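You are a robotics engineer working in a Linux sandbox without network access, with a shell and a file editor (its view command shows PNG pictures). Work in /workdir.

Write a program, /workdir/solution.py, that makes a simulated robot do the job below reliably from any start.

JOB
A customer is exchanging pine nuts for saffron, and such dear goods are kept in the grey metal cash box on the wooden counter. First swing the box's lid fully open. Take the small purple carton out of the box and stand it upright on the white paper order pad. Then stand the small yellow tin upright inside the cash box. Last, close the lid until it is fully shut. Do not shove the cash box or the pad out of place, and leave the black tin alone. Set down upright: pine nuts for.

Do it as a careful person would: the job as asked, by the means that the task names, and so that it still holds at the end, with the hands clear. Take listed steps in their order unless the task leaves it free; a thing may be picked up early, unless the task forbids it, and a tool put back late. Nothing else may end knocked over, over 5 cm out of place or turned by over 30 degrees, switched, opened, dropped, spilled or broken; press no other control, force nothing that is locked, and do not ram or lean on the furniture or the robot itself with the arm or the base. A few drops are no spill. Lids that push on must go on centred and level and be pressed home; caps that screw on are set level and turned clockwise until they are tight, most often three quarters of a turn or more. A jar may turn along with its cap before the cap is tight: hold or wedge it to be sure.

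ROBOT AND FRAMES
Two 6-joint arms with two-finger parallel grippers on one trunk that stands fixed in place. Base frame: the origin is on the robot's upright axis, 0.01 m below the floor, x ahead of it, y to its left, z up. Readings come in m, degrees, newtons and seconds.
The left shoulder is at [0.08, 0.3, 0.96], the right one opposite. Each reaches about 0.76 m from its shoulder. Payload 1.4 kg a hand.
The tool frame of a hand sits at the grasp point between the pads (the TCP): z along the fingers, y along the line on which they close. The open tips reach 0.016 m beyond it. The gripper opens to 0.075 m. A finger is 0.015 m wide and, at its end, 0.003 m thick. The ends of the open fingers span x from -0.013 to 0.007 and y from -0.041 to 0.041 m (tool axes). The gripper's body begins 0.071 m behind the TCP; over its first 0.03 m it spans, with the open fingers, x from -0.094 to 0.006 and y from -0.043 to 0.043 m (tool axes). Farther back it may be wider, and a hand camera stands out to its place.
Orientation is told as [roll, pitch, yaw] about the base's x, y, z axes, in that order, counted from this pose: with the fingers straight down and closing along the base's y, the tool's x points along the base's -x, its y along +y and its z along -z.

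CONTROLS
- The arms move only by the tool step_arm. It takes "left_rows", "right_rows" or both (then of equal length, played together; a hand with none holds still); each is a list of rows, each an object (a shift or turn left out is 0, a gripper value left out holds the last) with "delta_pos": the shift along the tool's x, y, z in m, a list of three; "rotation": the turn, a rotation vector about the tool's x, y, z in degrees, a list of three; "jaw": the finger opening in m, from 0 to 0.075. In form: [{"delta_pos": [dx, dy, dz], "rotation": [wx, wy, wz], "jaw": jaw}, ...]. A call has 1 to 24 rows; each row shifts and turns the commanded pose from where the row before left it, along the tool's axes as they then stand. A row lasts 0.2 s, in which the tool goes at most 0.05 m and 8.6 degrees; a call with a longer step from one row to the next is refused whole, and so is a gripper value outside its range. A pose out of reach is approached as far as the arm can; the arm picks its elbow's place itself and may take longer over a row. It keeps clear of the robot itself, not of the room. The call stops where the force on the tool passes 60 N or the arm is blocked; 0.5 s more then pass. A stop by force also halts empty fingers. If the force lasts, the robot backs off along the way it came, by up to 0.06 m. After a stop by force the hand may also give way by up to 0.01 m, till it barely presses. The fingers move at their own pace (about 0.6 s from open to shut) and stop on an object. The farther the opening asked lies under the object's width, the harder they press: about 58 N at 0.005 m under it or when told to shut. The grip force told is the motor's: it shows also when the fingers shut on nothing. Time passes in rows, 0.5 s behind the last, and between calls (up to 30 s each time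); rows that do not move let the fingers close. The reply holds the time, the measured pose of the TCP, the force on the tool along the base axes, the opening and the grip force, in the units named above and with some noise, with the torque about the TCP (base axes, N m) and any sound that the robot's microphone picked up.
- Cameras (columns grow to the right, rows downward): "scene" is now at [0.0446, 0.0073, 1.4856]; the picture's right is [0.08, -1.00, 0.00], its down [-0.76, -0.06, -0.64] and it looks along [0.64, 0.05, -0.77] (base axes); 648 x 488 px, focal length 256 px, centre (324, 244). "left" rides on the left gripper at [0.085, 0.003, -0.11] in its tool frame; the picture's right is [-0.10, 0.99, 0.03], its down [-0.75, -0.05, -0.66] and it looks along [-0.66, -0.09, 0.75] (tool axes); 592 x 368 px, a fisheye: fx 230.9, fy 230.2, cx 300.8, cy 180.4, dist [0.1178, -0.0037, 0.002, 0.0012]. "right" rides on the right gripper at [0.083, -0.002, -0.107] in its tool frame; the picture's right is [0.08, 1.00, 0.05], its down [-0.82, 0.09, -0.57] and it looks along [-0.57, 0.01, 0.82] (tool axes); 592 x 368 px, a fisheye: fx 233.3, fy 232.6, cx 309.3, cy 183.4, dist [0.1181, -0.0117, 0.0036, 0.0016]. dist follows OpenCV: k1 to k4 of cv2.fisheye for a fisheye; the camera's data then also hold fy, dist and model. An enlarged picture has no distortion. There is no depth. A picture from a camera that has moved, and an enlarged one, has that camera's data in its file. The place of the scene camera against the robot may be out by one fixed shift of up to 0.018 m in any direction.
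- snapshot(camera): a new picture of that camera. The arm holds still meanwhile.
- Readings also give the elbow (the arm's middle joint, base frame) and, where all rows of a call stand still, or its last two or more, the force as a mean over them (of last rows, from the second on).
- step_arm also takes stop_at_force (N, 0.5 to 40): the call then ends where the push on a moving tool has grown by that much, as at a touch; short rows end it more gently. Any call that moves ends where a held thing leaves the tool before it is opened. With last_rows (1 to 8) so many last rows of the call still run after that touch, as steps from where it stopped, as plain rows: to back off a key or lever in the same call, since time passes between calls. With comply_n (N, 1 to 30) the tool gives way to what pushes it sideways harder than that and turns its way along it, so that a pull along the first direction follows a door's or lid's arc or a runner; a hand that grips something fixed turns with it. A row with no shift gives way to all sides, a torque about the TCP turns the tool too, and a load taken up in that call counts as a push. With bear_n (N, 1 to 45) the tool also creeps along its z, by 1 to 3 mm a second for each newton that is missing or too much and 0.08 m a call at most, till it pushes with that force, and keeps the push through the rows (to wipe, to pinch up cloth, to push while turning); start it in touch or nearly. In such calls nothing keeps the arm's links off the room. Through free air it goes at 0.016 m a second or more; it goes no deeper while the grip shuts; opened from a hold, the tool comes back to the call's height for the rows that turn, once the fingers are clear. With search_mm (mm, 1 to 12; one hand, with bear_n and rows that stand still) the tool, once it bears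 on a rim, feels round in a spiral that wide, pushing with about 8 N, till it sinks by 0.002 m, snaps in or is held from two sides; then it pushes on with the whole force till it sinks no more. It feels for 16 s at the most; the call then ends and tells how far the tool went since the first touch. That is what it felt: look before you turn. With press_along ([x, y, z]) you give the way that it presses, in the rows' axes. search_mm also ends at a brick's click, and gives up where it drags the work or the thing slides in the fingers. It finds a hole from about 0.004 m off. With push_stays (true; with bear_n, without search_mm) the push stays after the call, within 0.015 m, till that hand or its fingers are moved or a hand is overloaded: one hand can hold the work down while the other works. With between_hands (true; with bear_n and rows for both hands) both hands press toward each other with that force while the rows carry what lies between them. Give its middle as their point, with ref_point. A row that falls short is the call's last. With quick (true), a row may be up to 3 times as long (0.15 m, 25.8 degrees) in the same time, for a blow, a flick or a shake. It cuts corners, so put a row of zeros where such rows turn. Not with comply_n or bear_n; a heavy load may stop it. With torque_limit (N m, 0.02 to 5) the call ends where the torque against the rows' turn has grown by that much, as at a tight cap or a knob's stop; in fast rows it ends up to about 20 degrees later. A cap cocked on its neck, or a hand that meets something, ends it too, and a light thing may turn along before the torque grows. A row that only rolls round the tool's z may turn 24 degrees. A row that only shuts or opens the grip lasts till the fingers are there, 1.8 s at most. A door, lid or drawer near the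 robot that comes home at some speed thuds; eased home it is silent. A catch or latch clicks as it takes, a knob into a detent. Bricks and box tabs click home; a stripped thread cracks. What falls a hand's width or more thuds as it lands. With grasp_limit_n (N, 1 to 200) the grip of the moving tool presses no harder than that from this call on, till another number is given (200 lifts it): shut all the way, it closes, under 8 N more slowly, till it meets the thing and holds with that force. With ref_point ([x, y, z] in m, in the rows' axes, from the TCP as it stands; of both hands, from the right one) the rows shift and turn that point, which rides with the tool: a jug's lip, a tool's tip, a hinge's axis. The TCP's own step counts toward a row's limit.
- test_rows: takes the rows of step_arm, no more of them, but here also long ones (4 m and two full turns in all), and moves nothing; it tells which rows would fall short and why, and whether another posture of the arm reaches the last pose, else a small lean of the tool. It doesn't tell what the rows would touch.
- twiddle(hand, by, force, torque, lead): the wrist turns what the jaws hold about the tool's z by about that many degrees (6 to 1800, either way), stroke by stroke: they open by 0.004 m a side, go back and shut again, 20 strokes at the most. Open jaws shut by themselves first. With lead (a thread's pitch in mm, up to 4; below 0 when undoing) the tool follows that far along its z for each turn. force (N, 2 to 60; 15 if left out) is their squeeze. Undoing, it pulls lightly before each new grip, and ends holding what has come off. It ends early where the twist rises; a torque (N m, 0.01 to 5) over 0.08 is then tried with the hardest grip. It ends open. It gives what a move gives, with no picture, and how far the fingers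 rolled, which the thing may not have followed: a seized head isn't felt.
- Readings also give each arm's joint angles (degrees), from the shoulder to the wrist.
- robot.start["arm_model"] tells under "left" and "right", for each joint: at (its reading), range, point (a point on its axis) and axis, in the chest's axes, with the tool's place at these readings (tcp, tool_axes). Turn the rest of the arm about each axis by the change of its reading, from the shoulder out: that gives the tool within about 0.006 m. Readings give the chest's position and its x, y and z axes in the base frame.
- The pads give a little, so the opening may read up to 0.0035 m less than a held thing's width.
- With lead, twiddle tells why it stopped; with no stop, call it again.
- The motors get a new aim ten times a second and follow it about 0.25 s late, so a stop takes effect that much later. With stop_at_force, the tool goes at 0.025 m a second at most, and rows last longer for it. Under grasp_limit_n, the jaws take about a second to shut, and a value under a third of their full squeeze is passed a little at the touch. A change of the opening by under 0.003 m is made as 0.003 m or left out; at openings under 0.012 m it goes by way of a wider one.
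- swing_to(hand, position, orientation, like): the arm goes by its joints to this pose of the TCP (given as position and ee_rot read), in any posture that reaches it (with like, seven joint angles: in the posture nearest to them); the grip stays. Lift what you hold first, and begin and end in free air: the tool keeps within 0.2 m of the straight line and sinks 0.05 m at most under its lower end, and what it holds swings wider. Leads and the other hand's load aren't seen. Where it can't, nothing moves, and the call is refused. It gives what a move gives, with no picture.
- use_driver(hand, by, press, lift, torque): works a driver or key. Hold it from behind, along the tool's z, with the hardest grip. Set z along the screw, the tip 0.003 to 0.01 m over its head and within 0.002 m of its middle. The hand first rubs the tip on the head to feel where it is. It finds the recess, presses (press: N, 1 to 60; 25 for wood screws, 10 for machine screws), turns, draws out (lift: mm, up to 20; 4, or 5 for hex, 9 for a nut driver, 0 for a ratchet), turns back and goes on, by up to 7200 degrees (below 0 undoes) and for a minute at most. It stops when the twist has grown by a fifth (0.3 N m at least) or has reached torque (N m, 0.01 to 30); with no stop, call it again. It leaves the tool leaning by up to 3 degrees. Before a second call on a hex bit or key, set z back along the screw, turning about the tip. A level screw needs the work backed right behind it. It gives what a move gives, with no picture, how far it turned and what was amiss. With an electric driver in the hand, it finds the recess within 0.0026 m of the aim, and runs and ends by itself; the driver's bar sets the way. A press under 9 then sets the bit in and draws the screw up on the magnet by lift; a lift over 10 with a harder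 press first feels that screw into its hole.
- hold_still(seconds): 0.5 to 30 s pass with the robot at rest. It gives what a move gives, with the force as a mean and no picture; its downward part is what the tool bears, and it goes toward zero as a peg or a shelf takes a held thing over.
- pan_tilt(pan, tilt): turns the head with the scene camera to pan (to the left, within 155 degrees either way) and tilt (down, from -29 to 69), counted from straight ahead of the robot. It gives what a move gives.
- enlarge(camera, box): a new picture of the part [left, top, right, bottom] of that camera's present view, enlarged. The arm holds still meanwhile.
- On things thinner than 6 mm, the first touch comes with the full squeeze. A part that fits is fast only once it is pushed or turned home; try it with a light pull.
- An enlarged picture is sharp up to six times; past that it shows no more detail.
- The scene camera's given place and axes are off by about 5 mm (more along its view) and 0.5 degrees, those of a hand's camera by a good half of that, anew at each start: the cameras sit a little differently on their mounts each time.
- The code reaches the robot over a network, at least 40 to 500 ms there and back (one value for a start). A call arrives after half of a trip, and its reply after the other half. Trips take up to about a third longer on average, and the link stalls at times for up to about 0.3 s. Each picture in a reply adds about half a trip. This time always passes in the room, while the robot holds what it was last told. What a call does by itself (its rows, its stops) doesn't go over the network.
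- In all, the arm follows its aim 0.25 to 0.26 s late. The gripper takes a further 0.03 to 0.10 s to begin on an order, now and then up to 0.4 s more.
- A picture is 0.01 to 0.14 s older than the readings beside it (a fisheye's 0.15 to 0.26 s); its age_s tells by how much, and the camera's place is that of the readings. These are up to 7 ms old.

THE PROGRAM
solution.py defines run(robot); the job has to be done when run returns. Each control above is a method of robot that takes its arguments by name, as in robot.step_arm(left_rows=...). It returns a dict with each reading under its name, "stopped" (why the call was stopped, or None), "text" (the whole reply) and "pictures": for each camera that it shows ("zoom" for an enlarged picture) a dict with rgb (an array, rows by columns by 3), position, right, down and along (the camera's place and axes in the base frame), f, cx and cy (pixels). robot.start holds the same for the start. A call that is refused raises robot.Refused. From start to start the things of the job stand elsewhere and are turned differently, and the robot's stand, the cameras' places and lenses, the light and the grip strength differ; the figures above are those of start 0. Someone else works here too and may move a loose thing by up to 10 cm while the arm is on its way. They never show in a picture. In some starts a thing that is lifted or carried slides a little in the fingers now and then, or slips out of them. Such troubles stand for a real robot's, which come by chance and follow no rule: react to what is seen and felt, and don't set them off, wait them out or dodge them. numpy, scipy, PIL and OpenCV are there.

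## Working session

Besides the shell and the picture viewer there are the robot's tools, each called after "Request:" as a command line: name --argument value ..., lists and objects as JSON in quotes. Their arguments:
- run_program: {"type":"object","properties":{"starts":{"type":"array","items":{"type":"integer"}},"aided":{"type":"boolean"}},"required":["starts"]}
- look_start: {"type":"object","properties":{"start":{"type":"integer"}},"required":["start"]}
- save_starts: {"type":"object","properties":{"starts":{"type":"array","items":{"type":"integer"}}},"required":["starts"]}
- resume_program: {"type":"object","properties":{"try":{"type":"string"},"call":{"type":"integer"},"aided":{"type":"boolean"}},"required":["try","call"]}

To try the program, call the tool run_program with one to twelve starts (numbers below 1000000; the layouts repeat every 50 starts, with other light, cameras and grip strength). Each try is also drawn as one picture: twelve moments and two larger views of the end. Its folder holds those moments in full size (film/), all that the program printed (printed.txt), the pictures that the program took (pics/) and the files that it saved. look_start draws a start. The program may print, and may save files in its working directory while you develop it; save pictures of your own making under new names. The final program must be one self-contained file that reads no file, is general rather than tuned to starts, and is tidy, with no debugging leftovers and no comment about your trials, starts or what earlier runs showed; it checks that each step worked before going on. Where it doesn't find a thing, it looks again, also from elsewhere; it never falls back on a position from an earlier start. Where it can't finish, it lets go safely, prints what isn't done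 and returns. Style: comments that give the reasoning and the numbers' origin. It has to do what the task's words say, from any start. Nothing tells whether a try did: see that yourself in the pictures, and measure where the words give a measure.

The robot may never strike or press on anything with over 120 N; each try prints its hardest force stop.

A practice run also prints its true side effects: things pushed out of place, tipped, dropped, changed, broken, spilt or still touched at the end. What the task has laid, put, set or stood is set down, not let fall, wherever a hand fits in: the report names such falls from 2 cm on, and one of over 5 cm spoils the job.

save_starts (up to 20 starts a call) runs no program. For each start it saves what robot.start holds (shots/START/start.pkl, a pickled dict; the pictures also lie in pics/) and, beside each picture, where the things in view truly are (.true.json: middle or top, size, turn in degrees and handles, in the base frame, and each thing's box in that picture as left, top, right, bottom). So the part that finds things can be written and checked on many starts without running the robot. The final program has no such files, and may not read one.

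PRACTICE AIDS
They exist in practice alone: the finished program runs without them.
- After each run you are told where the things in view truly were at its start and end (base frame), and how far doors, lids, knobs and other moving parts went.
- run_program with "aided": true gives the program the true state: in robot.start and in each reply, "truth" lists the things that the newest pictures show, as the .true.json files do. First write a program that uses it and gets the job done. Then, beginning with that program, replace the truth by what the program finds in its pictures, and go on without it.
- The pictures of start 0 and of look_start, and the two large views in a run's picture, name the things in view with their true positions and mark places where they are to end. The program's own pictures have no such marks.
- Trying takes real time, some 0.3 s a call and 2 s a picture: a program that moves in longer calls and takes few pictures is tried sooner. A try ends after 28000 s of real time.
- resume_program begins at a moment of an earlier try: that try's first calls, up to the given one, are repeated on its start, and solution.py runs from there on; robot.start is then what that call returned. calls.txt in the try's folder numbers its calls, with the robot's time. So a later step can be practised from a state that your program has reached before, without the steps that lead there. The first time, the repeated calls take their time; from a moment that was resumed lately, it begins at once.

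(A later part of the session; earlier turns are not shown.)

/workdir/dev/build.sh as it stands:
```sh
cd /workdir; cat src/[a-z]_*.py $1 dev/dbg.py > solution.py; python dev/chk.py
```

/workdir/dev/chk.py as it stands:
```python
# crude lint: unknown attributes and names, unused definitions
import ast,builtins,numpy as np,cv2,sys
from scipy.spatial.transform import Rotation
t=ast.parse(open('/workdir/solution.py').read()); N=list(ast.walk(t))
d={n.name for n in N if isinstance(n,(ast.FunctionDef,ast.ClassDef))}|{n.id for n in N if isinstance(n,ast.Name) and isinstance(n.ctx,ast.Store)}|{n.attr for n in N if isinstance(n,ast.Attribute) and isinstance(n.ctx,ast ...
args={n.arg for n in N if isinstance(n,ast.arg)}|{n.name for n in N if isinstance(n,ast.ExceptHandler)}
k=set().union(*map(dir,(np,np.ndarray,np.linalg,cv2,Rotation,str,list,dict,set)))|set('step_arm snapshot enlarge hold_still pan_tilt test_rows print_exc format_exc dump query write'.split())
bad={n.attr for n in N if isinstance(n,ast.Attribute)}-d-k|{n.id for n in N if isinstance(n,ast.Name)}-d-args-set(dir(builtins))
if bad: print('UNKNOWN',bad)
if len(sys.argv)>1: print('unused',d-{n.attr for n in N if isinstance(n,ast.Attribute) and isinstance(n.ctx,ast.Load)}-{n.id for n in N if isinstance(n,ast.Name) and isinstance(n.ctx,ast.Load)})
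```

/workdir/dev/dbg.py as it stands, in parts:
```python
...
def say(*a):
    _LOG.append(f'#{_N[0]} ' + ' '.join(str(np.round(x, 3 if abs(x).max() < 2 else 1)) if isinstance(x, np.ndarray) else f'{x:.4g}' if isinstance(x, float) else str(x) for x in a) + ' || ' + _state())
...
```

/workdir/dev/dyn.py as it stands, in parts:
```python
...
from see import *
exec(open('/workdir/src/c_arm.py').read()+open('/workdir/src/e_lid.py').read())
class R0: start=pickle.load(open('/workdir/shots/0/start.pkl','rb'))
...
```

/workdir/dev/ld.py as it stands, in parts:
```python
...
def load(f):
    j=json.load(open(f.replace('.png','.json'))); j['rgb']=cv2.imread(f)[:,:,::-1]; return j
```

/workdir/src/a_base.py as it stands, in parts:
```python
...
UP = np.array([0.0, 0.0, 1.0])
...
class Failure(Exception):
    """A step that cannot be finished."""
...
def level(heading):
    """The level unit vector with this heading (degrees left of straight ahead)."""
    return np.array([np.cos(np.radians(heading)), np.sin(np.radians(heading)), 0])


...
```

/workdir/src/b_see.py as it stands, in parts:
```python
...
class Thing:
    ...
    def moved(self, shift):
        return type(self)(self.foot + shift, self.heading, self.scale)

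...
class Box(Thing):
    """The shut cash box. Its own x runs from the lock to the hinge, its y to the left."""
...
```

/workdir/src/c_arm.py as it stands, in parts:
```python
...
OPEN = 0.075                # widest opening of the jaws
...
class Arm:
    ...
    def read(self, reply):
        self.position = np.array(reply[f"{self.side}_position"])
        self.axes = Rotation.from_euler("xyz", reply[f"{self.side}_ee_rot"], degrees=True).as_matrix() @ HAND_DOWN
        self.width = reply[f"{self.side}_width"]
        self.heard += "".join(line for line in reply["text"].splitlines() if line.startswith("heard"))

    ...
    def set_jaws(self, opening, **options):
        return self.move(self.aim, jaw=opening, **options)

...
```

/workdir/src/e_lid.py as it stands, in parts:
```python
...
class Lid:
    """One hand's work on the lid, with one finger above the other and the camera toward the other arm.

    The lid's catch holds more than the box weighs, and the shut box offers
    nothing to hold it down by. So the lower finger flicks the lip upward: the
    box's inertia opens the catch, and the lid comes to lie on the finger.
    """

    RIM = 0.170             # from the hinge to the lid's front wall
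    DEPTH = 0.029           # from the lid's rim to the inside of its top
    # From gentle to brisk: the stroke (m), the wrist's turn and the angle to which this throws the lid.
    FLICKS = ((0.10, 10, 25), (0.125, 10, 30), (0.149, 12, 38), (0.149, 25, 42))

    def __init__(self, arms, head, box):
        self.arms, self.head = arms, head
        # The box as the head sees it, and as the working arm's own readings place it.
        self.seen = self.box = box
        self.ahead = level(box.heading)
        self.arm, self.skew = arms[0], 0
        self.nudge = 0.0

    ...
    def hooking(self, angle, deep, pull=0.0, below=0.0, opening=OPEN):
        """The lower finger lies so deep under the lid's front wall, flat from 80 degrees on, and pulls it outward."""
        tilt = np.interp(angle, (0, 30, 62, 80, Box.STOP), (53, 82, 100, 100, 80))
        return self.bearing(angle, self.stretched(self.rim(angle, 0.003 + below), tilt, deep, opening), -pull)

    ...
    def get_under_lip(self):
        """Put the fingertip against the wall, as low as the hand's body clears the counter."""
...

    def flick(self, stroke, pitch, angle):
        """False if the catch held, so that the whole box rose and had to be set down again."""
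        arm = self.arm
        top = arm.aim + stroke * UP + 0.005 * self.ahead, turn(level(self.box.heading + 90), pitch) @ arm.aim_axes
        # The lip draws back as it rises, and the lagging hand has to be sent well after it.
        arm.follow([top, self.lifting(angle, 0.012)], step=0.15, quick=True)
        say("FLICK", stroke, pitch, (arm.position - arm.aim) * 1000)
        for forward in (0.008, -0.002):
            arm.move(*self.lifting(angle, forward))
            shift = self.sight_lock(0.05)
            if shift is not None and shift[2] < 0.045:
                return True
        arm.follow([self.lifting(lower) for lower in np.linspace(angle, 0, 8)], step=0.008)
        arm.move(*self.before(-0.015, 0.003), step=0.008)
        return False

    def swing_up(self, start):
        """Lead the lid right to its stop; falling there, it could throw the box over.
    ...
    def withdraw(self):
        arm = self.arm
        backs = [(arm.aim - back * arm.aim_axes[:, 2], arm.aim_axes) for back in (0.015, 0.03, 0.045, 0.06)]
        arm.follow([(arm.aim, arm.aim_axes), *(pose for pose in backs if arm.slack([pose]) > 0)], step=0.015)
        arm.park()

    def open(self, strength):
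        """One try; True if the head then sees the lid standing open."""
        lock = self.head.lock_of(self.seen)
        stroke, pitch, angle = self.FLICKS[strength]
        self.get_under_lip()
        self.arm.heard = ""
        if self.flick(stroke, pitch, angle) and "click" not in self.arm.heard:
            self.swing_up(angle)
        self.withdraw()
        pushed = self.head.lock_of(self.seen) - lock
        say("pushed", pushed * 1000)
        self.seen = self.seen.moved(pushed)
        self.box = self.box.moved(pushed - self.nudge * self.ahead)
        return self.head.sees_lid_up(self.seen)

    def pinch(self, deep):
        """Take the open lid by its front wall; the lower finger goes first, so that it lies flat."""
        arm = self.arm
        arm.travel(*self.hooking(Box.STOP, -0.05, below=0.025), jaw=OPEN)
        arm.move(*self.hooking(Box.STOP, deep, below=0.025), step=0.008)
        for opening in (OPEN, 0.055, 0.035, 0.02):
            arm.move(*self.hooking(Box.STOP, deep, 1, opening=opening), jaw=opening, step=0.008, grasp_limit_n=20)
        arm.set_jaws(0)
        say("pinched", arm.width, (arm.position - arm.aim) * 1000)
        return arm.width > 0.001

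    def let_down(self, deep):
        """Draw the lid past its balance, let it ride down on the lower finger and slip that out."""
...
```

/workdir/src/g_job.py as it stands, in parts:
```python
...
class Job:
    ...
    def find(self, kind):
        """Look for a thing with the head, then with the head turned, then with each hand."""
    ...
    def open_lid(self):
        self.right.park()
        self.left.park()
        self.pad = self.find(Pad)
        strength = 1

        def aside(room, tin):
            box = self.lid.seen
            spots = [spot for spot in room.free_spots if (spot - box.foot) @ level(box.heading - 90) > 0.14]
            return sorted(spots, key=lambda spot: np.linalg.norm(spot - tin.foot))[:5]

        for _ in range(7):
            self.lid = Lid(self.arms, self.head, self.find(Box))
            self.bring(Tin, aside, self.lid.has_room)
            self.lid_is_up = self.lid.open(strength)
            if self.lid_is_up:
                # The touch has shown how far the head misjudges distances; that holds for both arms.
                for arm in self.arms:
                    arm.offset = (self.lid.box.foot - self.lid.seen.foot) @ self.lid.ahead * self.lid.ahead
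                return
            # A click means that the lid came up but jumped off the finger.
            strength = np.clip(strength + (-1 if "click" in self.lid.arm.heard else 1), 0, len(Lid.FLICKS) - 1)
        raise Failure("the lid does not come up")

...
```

```bash
cd /workdir && cat src/f_carry.py; cat dev/l.sh dev/g.sh; ls dev; ls runs | tail -5; nproc
```

```text
# ---------------------------------------------------------------- carrying things

BITE = 0.022                # the TCP goes this far below a thing's top: above its middle, so that it hangs plumb
LIFT = 0.085                # carried things clear the tins and the box's wall (0.06) though the arm sags


TILTS = (10, 18, 25, 32, 39, 45, 50, 55)     # beyond 55 degrees the hand's camera would touch the counter

# A stance is the TCP's x, y and z with the hand's heading and tilt.
Grip = namedtuple("Grip", "cost arm stance width opening")


def pose_of(stance):
    return stance[:3], hand_axes(*stance[3:])


def shifted(stance, by):
    return stance + [*by, 0, 0]


def grip_stance(thing, heading, tilt):
    """The fingers reach 4 mm past the thing's axis, so that a short aim still grips it."""
    return np.array([*(thing.foot + (thing.height - BITE) * UP + 0.004 * level(heading)), heading, tilt])


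def within_reach(arm, stance):
    return np.array([*arm.reachable(*pose_of(stance)), *stance[3:]])


class Room:
    """What stands on the counter, as a cloud of points, and how a hand can get in between."""

    def __init__(self, view, box, solids, harmless):
        """solids and harmless are lists of the points of known things."""
        heights = COUNTER + np.arange(0, 0.25, 0.03)
        nearest = min(points[:, 0].min() for points in solids + harmless)
        bare = cv2.blur(view.wood * ramp(view.light, -1.1, -0.7), (5, 5))
        # Unknown things stand where neither wood nor a known thing shows. They are as high
        # as a tin at least, and may reach up for as long as no wood shows behind them.
        points = grid(np.arange(nearest - 0.05, 0.85, 0.012), np.arange(-0.55, box.foot[1], 0.012), heights)
        filled = view.sample(bare, points) < 0.45
        for known in solids + harmless:
            screen = Screen(view.eye, known.mean(0))
            filled[filled] = beyond_outline(screen.hull(known), screen.flat(points[filled])) > 0.008
        columns = np.logical_and.accumulate(filled.reshape(-1, len(heights)), axis=1)
        columns[:, :3] = columns[:, :1]
        self.points = np.vstack([points[columns.ravel()], *solids])
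        disc = np.array([radius * level(angle) for radius in (0.015, 0.035, 0.055) for angle in range(0, 360, 20)])
        spots = grid(np.arange(nearest - 0.06, 0.62, 0.04), np.arange(-0.3, box.foot[1], 0.04), [COUNTER])
        self.free_spots = spots[(view.sample(bare, spots[:, None] + disc) > 0.5).all(1)]

    def strain(self, arm, stance, opening):
        """The cost of going down to a stance: joints near their limits, things near the hand, awkward angles."""
        bearing, own = arm.bearing_of(stance[:3]), shifted(stance, arm.offset)
        slack = arm.slack([pose_of(shifted(own, 0.025 * UP))])
        if slack < 2:
            return np.inf
        high = within_reach(arm, shifted(own, LIFT * UP))
        slack = min(slack, arm.slack([pose_of(own), pose_of(high)]))
        if slack < 2:
            return np.inf
        spare = arm.slack([pose_of(shifted(own, 0.025 * UP + 0.02 * level(bearing)))])
        near = self.points[np.linalg.norm(self.points - stance[:3], axis=1) < 0.3] + arm.offset
        gap = min(hand_gap(near, *pose_of(each), opening) for each in (own, high))
        return (8 * ramp(slack, 8, 0) + 12 * ramp(spare, 5, -20) + 10 * ramp(gap, 0.025, 0)
                + 3000 * max(0.004 - gap, 0) + 0.2 * abs(stance[4] - 25) + 0.04 * abs(stance[3] - bearing))

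    def grips(self, arms, things):
        """For each arm, tilt and gripped width: the cheapest grip on any of the things, the first being preferred."""
        best = {}
        for arm, thing, tilt in product(arms, things, TILTS):
            bearing = arm.bearing_of(thing.foot)
            for heading, width in thing.holds():
                stance = grip_stance(thing, bearing + wrap(heading - bearing), tilt)
                # Wide jaws forgive more error of aim, narrow ones fit in beside a wall.
                for opening in {min(width + play, OPEN) for play in (0.012, 0.026)}:
                    cost = (self.strain(arm, stance, opening) + 400 * (width + 0.026 - opening)
                            + 100 * np.linalg.norm(thing.foot - things[0].foot))
                    if cost < (best[arm, tilt, width].cost if (arm, tilt, width) in best else np.inf):
                        best[arm, tilt, width] = Grip(cost, arm, stance, width, opening)
        return best

    def plan(self, arms, thing, goals, stops):
        """The grips with which to take the thing and to set it down.

        It goes to one of the goals, or else to a stop from which the other
        hand, or the same in a better posture, can take it on. The hand's tilt
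        has to stay the same on the way, as the thing is to stay upright.
        """
        def standing(spots):
            return self.grips(arms, [type(thing)(spot, heading, thing.scale)
                                     for spot in spots for heading in thing.headings])

        def trip(starts, ends):
            return min(((starts[key].cost + ends[key].cost, starts[key], ends[key]) for key in starts if key in ends),
                       key=lambda option: option[0], default=(np.inf, None, None))

        here, there = self.grips(arms, [thing]), standing(goals)
        best = trip(here, there)
        self.info = f"direct {best[0]:.0f}"
        for stop in stops if best[0] > 40 else ():
            between = standing([stop])
            first = trip(here, between)
            cost = first[0] + trip(between, there)[0] + 10
            if cost < best[0]:
                best = cost, *first[1:]
                self.second = trip(between, there)
        return best

    def go(self, arm, end, **options):
        """Move through the air to a stance, drawing the hand in on the way as far as keeps it clear."""
        heading, fingers = heading_of(np.cross(arm.aim_axes[:, 1], UP)), arm.aim_axes[:, 2]
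        start = np.array([*arm.aim, heading, heading_of((-fingers[2], fingers @ level(heading)))])

        def path(pulls):
            corners = [start, *(shifted(stance, -pull * level(arm.bearing_of(stance[:3])))
                                for stance, pull in zip((start, end), pulls)), end]
            return [within_reach(arm, stance) for first, second in zip(corners, corners[1:])
                    for stance in np.linspace(first, second, 1 + int(np.ceil(
                        max(abs(second - first) / [0.02, 0.02, 0.02, 7, 7]))))[1:]]

        def risk(stances):
            poses = [pose_of(stance) for stance in stances]
            gaps = np.array([hand_gap(self.points + arm.offset, *pose, OPEN) for pose in poses])
            return (np.maximum(1 - gaps / 0.04, 0) ** 2).sum() + 0.01 * len(poses) + max(-arm.slack(poses), 0) * 100

        stances = min(map(path, product((0, 0.05, 0.1, 0.16), repeat=2)), key=risk)
        say("go", len(stances), risk(stances))
        return arm.follow([pose_of(stance) for stance in stances], **options)


class Errand:
    """Takes one thing with one hand and stands it elsewhere."""

    def __init__(self, room, thing, take, put):
        self.room, self.thing, self.take, self.put, self.arm = room, thing, take, put, take.arm

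    def do(self):
        arm = self.arm
        if self.pick_up():
            self.set_down()
        self.room.go(arm, arm.home, jaw=OPEN)

    def sight(self, expected, reach):
        """Where the hand's camera sees the thing, or None."""
        view = self.arm.look()
        image = expected.colour(view)
        score, seen = expected.best_shift(view, image, np.array([level(self.take.stance[3] + 90), UP]), reach)
        seen, share = seen.fitted(view, image, (0.02, 0.02, 0.02, 2, 0.01))
        note("hand", view, seen, share)
        say("sight", (seen.foot - expected.foot) * 1000, seen.heading - expected.heading, score, share)
        return type(seen)(seen.foot, expected.heading, expected.scale) if score > 0.2 and share > 0.15 else None

    def over(self, thing, height):
        return shifted(grip_stance(thing, *self.take.stance[3:]), height * UP)

    def rise(self, stance):
        """Go straight up from where the hand is, as far as the reach lets it."""
        arm = self.arm
        low = np.array([*arm.aim[:2], arm.position[2], *stance[3:]])
        return arm.follow([pose_of(within_reach(arm, shifted(low, height * UP)))
                           for height in np.linspace(0.01, LIFT + 0.01, 6)], step=0.01)

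    def pick_up(self):
        """False if it has to be planned anew."""
        arm, take = self.arm, self.take
        seen = self.thing.moved(arm.offset)
        self.room.go(arm, self.over(seen, LIFT), jaw=take.opening)
        seen = self.sight(seen, 0.045)
        if seen is None:
            return False
        # A large difference from the head's view means that the thing has been moved, unless it repeats.
        offset = seen.foot - self.thing.foot
        surprise = min(np.linalg.norm((offset - known)[:2]) for known in (arm.offset, arm.doubted_offset))
        arm.doubted_offset = offset
        say("offset", offset * 1000)
        if surprise > 0.028:
            return False
        arm.offset = offset
        if arm.slack([pose_of(shifted(grip.stance, offset + 0.02 * UP)) for grip in (take, self.put)]) < 0:
            return False
        across = level(take.stance[3] + 90)
        # The jaws open only some mm wider than the carton is long; if a tip lands on it, try to either side.
        for aside in (0, 0.003, -0.003, 0.006, -0.006):
            arm.move(*pose_of(within_reach(arm, self.over(seen, 0.052))), step=0.01)
            seen = self.sight(seen, 0.02)
            if seen is None:
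                return False
            target = self.over(seen, 0)[:3] + aside * across
            arm.settle(target, 0.001, across[None])
            if arm.lower(target, steer=0.6):
                break
        else:
            self.rise(take.stance)
            return False
        arm.offset = seen.foot - self.thing.foot
        say("down", (arm.position - target) * 1000)
        note("down", arm.look(), seen, 0)
        arm.set_jaws(0, grasp_limit_n=seen.squeeze)
        say("gripped", arm.width, take.width)
        if abs(arm.width - take.width) > 0.009:
            arm.set_jaws(take.opening)
            self.rise(take.stance)
            return False
        return self.rise(take.stance) and self.holding()

    def holding(self):
        say("holding", self.arm.width)
        return self.arm.width > self.take.width - 0.012

    def set_down(self):
        arm = self.arm
        stance = shifted(self.put.stance, arm.offset)
        self.room.go(arm, shifted(stance, (LIFT + 0.01) * UP))
        if not self.holding():
            return
        arm.follow([pose_of(within_reach(arm, shifted(stance, height * UP))) for height in (0.07, 0.05)], step=0.01)
        if arm.lower(stance[:3] + 0.015 * UP, steer=0.6):
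            arm.lower(stance[:3] - 0.03 * UP)
        say("standing", (arm.position - stance[:3]) * 1000)
        arm.shift(0.005 * UP)
        arm.set_jaws(self.put.opening)
        say("released")
        self.rise(stance)
        say("risen")


# logs of a run (default: the last), without the lines that match a pattern
cd /workdir; n=$1; [ "$n" = "-" ] && n=$(ls runs | tail -1 | cut -c1-3)
for r in runs/$n*; do echo "== $r"; grep -v '^ ' $r/log.txt | grep -v "${2:-see }" | sed 's/lid 105.0 box/B/; s/  */ /g; s/\[ /[/g; s/ \]/]/g' | cut -c1-${3:-190}; done
# logs of a run (default: the last), only the lines that match a pattern
cd /workdir; n=$1; [ "$n" = "-" ] && n=$(ls runs | tail -1 | cut -c1-3)
for r in runs/$n*; do echo "== $r"; grep -v '^ ' $r/log.txt | grep -E "$2" | sed 's/lid 105.0 box/B/; s/  */ /g; s/\[ /[/g; s/ \]/]/g' | sed "${4:-s/ carton \[.*//; s/ tin \[.*//}" | cut -c1-${3:-190}; done
build.sh
chk.py
dbg.py
dyn.py
e1.py
g.sh
kin.py
l.sh
lay.py
ld.py
lib0.py
m2.py
mk.py
mont.py
p1.py
p2.py
p3.py
p4.py
p5.py
p6.py
p7.py
p8.py
p9.py
see.py
t1.py
t10.py
t11.py
t12.py
t13.py
t14.py
t15.py
t16.py
t17.py
t18.py
t19.py
t2.py
t20.py
t21.py
t22.py
t23.py
t24.py
t25.py
t26.py
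t27.py
t3.py
t4.py
t5.py
t6.py
t7.py
t8.py
t9.py
tab.py
v.py
w.py
x_arc.py
x_flick.py
x_lock.py
x_look.py
050_start76
051_start126
051_start26
051_start54
051_start76
2
```

```bash
cd /workdir && head -c 1200 dev/x_lock.py; echo; echo ----; cat dev/x_flick.py; for f in dev/p[1-9].py; do echo "== $f"; grep -E '#|"""' $f | head -5; done; cat shots/0/pics/*scene*.true.json | python -c "
import json,sys
d=json.load(sys.stdin)
for t in (d if isinstance(d,list) else d.get('things',d)): print(t)
" | cut -c1-420
```

```text
def zoom(robot,arm,tag):
    robot.snapshot(camera=arm.side); p=robot.enlarge(camera=arm.side,box=[215,95,455,245])['pictures']['zoom']; _OUT.append(dict(tag=tag,picture=p))
def run(robot):
    job=Job(robot); job.right.park(); job.left.park()
    lid=Lid(job.arms,job.head,job.find(Box)); lid.has_room(job.find(Tin)); arm=lid.arm; u=lid.ahead
    arm.travel(*lid.before(0.07, 0.05), jaw=OPEN); arm.move(*lid.before(-0.005, 0.05)); lid.sight_lock(0.05)
    lid.touch_wall(-0.022,0.04); arm.move(*lid.before(-0.03, 0.025), step=0.01); lid.sight_lock(0.024)
    print('N',_N[0],repr(lid.box.foot.tolist()),lid.box.heading,lid.box.scale,_T['cash box lid']['pivot'])
    P=lambda:np.array(_T['cash box lid']['handles'][0]); p0=P(); b0=lid.box
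    for side,h in ((0,-0.024),(0.035,-0.024),(0,-0.024),(0,0.005),(0,0.018),(0.05,0.012)):
        lid.box=b0.moved(P()-p0); p1=P()
        pos,ax=lid.hand(lid.rim(0,0,side)+h*UP,80)
        arm.move(pos-0.018*u,ax,step=0.01); arm.settle(pos,0.001,UP[None])
        for i in range(14):
            arm.shift(0.003*u)
            if (P()-p1)@u>0.0015: break
        print(side,h,'gap',round(((arm.position-pos)@u-(P()-p1)@u)*1000,1),'z',round((arm.position-pos)[
----
VAR=[(149,12,12,32,14),(148,12,20,32,14),(146,12,30,32,14),(148,25,20,35,14),(146,25,32,35,14),(142,25,45,35,14),(149,0,12,30,14),(148,0,20,30,14),(149,-12,4,28,14),(149,-12,14,28,14),(149,-25,4,28,14),(149,-25,14,28,14),(149,6,15,30,14),(148,18,24,32,14)]
def run(robot):
    job=Job(robot); job.right.park(); job.left.park()
    lid=Lid(job.arms,job.head,job.find(Box)); lid.has_room(job.find(Tin)); arm=lid.arm
    arm.travel(*lid.before(0.07, 0.05), jaw=OPEN); arm.move(*lid.before(-0.005, 0.05)); lid.aim_at_lock(0.05)
    lid.touch_wall(0.04); lead=(arm.aim - arm.position) @ lid.ahead
    arm.move(*lid.before(-0.03, 0.025), step=0.01); lid.aim_at_lock(0.024)
    H=lambda:np.array(_T['cash box lid']['handles'][0]); Y=lambda:heading_of(np.array(_T['cash box lid']['pivot'])-H())
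    h0,y0,b0=H(),Y(),lid.box; res=[]
    try:
      for stroke,pitch,f1,end,fwd,*more in VAR:
        h=H(); pv=np.array(_T['cash box lid']['pivot']); b=Box(b0.foot,b0.heading+Y()-y0,b0.scale); lid.box=b.moved(b0.lock().foot-b.lock().foot+h-h0); u=lid.ahead=level(b.heading); start,ax=lid.before(-0.035)
        arm.move(start+0.01*UP-0.025*u,ax, step=0.02)
        arm.move(start - 0.02*u, step=0.01); arm.settle(start, 0.002, UP[None]); arm.shift((0.019 + lead) * u, step=0.005); z0=arm.position[2]-start[2]
        top = arm.aim + stroke/1000*UP + f1/1000*u, turn(level(lid.box.heading + 90), pitch) @ arm.aim_axes
        arm.heard=''; P=[top,lid.lifting(end,fwd/1000)]+([lid.lifting(more[0],more[1]/1000)] if more else [])
        if arm.slack(P)<0: res.append('lim'); continue
        n0=robot.hold_still(seconds=0.5)['t']; arm.follow(P, step=0.15, quick=True)
        ang=_T['cash box lid']['now']; tl=_T['cash box']['tilt']; c='c' if 'click' in arm.heard else ''
        say('flick',stroke,pitch,end,z0,(arm.position-arm.aim)*1000,robot.hold_still(seconds=0.5)['t']-n0)
        if ang>3 or tl>3: arm.follow([lid.lifting(x) for x in [*range(end,2,-5),0]],step=0.01)
        if tl>3: arm.move(*lid.before(-0.02), step=0.01)
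        arm.shift(-(0.025+(arm.aim-lid.before(0)[0])@u)*u,step=0.01); d=(_T['cash box lid']['pivot']-pv)@u*1000
        res.append(f"{abs(ang):.0f}{c}{f'T{tl}' if tl>2 else ''}/{d:.0f}")
    finally: print('RES',arm.side,lid.skew,' '.join(f'{r:8}' for r in res))
== dev/p1.py
== dev/p2.py
== dev/p3.py
== dev/p4.py
== dev/p5.py
== dev/p6.py
== dev/p7.py
== dev/p8.py
== dev/p9.py
{'name': 'cash box lid', 'centre': [0.509, 0.063, 0.988], 'handles': [[0.423, 0.075, 0.971]], 'moves': 'turns', 'axis': [0.15, 0.99, 0.0], 'pivot': [0.597, 0.05, 0.965], 'now': -0.0, 'shut_open': [0.0, 105.0], 'box': [264, 203, 367, 267]}
{'name': 'saffron carton', 'centre': [0.491, 0.065, 0.944], 'size': [0.066, 0.035, 0.06], 'yaw': 82.0, 'tilt': 0, 'foot_top_z': [0.914, 0.974]}
{'name': 'order pad', 'centre': [0.626, -0.152, 0.914], 'size': [0.127, 0.09, 0.008], 'yaw': 174.0, 'tilt': 0, 'foot_top_z': [0.91, 0.918], 'box': [374, 206, 405, 240]}
{'name': 'pine nut tin', 'centre': [0.506, -0.137, 0.939], 'size': [0.045, 0.045, 0.058], 'yaw': -167.0, 'tilt': 0, 'foot_top_z': [0.91, 0.968], 'box': [379, 233, 400, 259]}
{'name': 'pepper tin', 'centre': [0.435, -0.318, 0.939], 'size': [0.045, 0.045, 0.058], 'yaw': 79.0, 'tilt': 0, 'foot_top_z': [0.91, 0.968], 'box': [449, 258, 473, 278]}
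{'name': 'cash box', 'centre': [0.511, 0.063, 0.937], 'size': [0.254, 0.171, 0.054], 'yaw': -98.0, 'tilt': 0, 'foot_top_z': [0.91, 0.964], 'box': [265, 250, 360, 276]}
{'name': 'cash register void key', 'centre': [0.656, -0.343, 1.078], 'handles': [[0.656, -0.343, 1.082]], 'moves': 'slides', 'axis': [0.0, 0.0, -1.0], 'now': -0.0, 'shut_open': [0.0, 0.004], 'box': [463, 171, 480, 180]}
{'name': 'cash register drawer release key', 'centre': [0.662, -0.395, 1.078], 'handles': [[0.662, -0.395, 1.082]], 'moves': 'slides', 'axis': [0.0, 0.0, -1.0], 'now': -0.0, 'shut_open': [0.0, 0.004], 'box': [481, 171, 499, 179]}
{'name': 'cash register drawer', 'centre': [0.683, -0.491, 0.944], 'handles': [[0.562, -0.506, 0.998]], 'moves': 'slides', 'axis': [-0.99, -0.12, 0.0], 'now': 0.0, 'shut_open': [0.0, 0.24], 'box': [446, 218, 606, 248]}
{'name': 'cash register bag key', 'centre': [0.706, -0.337, 1.078], 'handles': [[0.706, -0.337, 1.082]], 'moves': 'slides', 'axis': [0.0, 0.0, -1.0], 'now': -0.0, 'shut_open': [0.0, 0.004], 'box': [456, 161, 472, 169]}
```

View /workdir/start0/pics/000_scene.png

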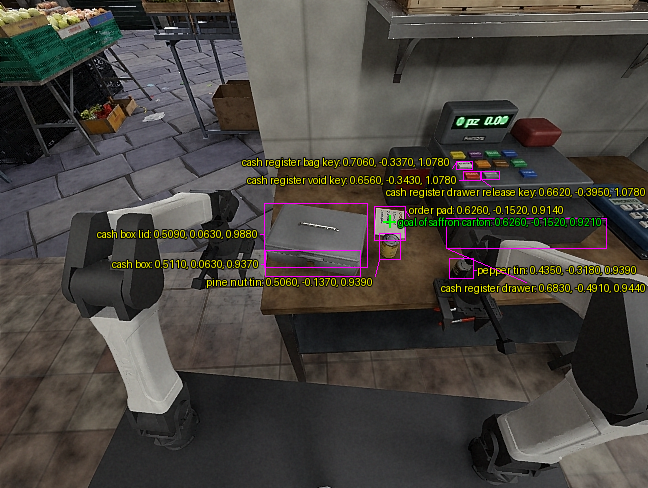

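```bash
cd /workdir && python - <<'E'
import re
p='src/e_lid.py'; s=open(p).read()
s=s.replace('''    # From gentle to brisk: the stroke (m), the wrist's turn and the angle to which this throws the lid.
    FLICKS = ((0.10, 10, 25), (0.125, 10, 30), (0.149, 12, 38), (0.149, 25, 42))
''','''    # From gentle to the longest quick row: the stroke up and ahead (m), the wrist's turn and the lid's angle after it.
    FLICKS = ((0.10, 0.005, 10, 25), (0.125, 0.005, 10, 30), (0.137, 0.012, 11, 31), (0.148, 0.02, 12, 32))
''')
s=s.replace('def flick(self, stroke, pitch, angle):','def flick(self, rise, advance, pitch, angle):')
s=s.replace('top = arm.aim + stroke * UP + 0.005 * self.ahead,','top = arm.aim + rise * UP + advance * self.ahead,')
s=s.replace('say("FLICK", stroke, pitch,','say("FLICK", rise, pitch,')
s=s.replace('''        stroke, pitch, angle = self.FLICKS[strength]
        self.get_under_lip()
        self.arm.heard = ""
        if self.flick(stroke, pitch, angle) and "click" not in self.arm.heard:
            self.swing_up(angle)''','''        self.get_under_lip()
        self.arm.heard = ""
        if self.flick(*self.FLICKS[strength]) and "click" not in self.arm.heard:
            self.swing_up(self.FLICKS[strength][-1])''')
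s=s.replace('''        say("pinched", arm.width, (arm.position - arm.aim) * 1000)
        return arm.width > 0.001
''','''        say("pinched", arm.width, (arm.position - arm.aim) * 1000)
''')
s=s.replace('''        arm = self.arm
        for deep in (0.024, 0.032, 0.04, 0.05):
            arm.heard = ""
            if self.pinch(deep):
                self.let_down(deep)
            else:
                arm.set_jaws(OPEN)
                self.withdraw()
''','''        arm, across = self.arm, level(self.box.heading + 90)
        # Where the fingers would have to point upward to reach the lip, take the rim nearer to the arm.
        for _ in range(2):
            if self.hooking(Box.STOP, 0.024)[1][2, 2] > 0.09:
                self.box = self.box.moved(0.045 * np.sign((arm.base - self.box.foot) @ across) * across)
                say("aside")
        for deep in (0.024, 0.032, 0.04, 0.05):
            arm.heard = ""
            self.pinch(deep)
            self.let_down(deep)
''')
open(p,'w').write(s)

p='src/g_job.py'; s=open(p).read()
s=s.replace('''        strength = 1

''','''        place, strength, weakest = self.find(Box).foot, 1, 0

''')
s=s.replace('''            self.lid = Lid(self.arms, self.head, self.find(Box))
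''','''            self.lid = Lid(self.arms, self.head, self.find(Box))
            if np.linalg.norm(self.lid.seen.foot - place) > 0.035:
                raise Failure("another try would shove the cash box out of place")
''')
s=s.replace('''            strength = np.clip(strength + (-1 if "click" in self.lid.arm.heard else 1), 0, len(Lid.FLICKS) - 1)
''','''            if "click" not in self.lid.arm.heard:
                weakest = min(strength + 1, len(Lid.FLICKS) - 1)
            strength = max(strength - 1, weakest)
''')
open(p,'w').write(s)
E
sh dev/build.sh
```

```text
(no output)
```

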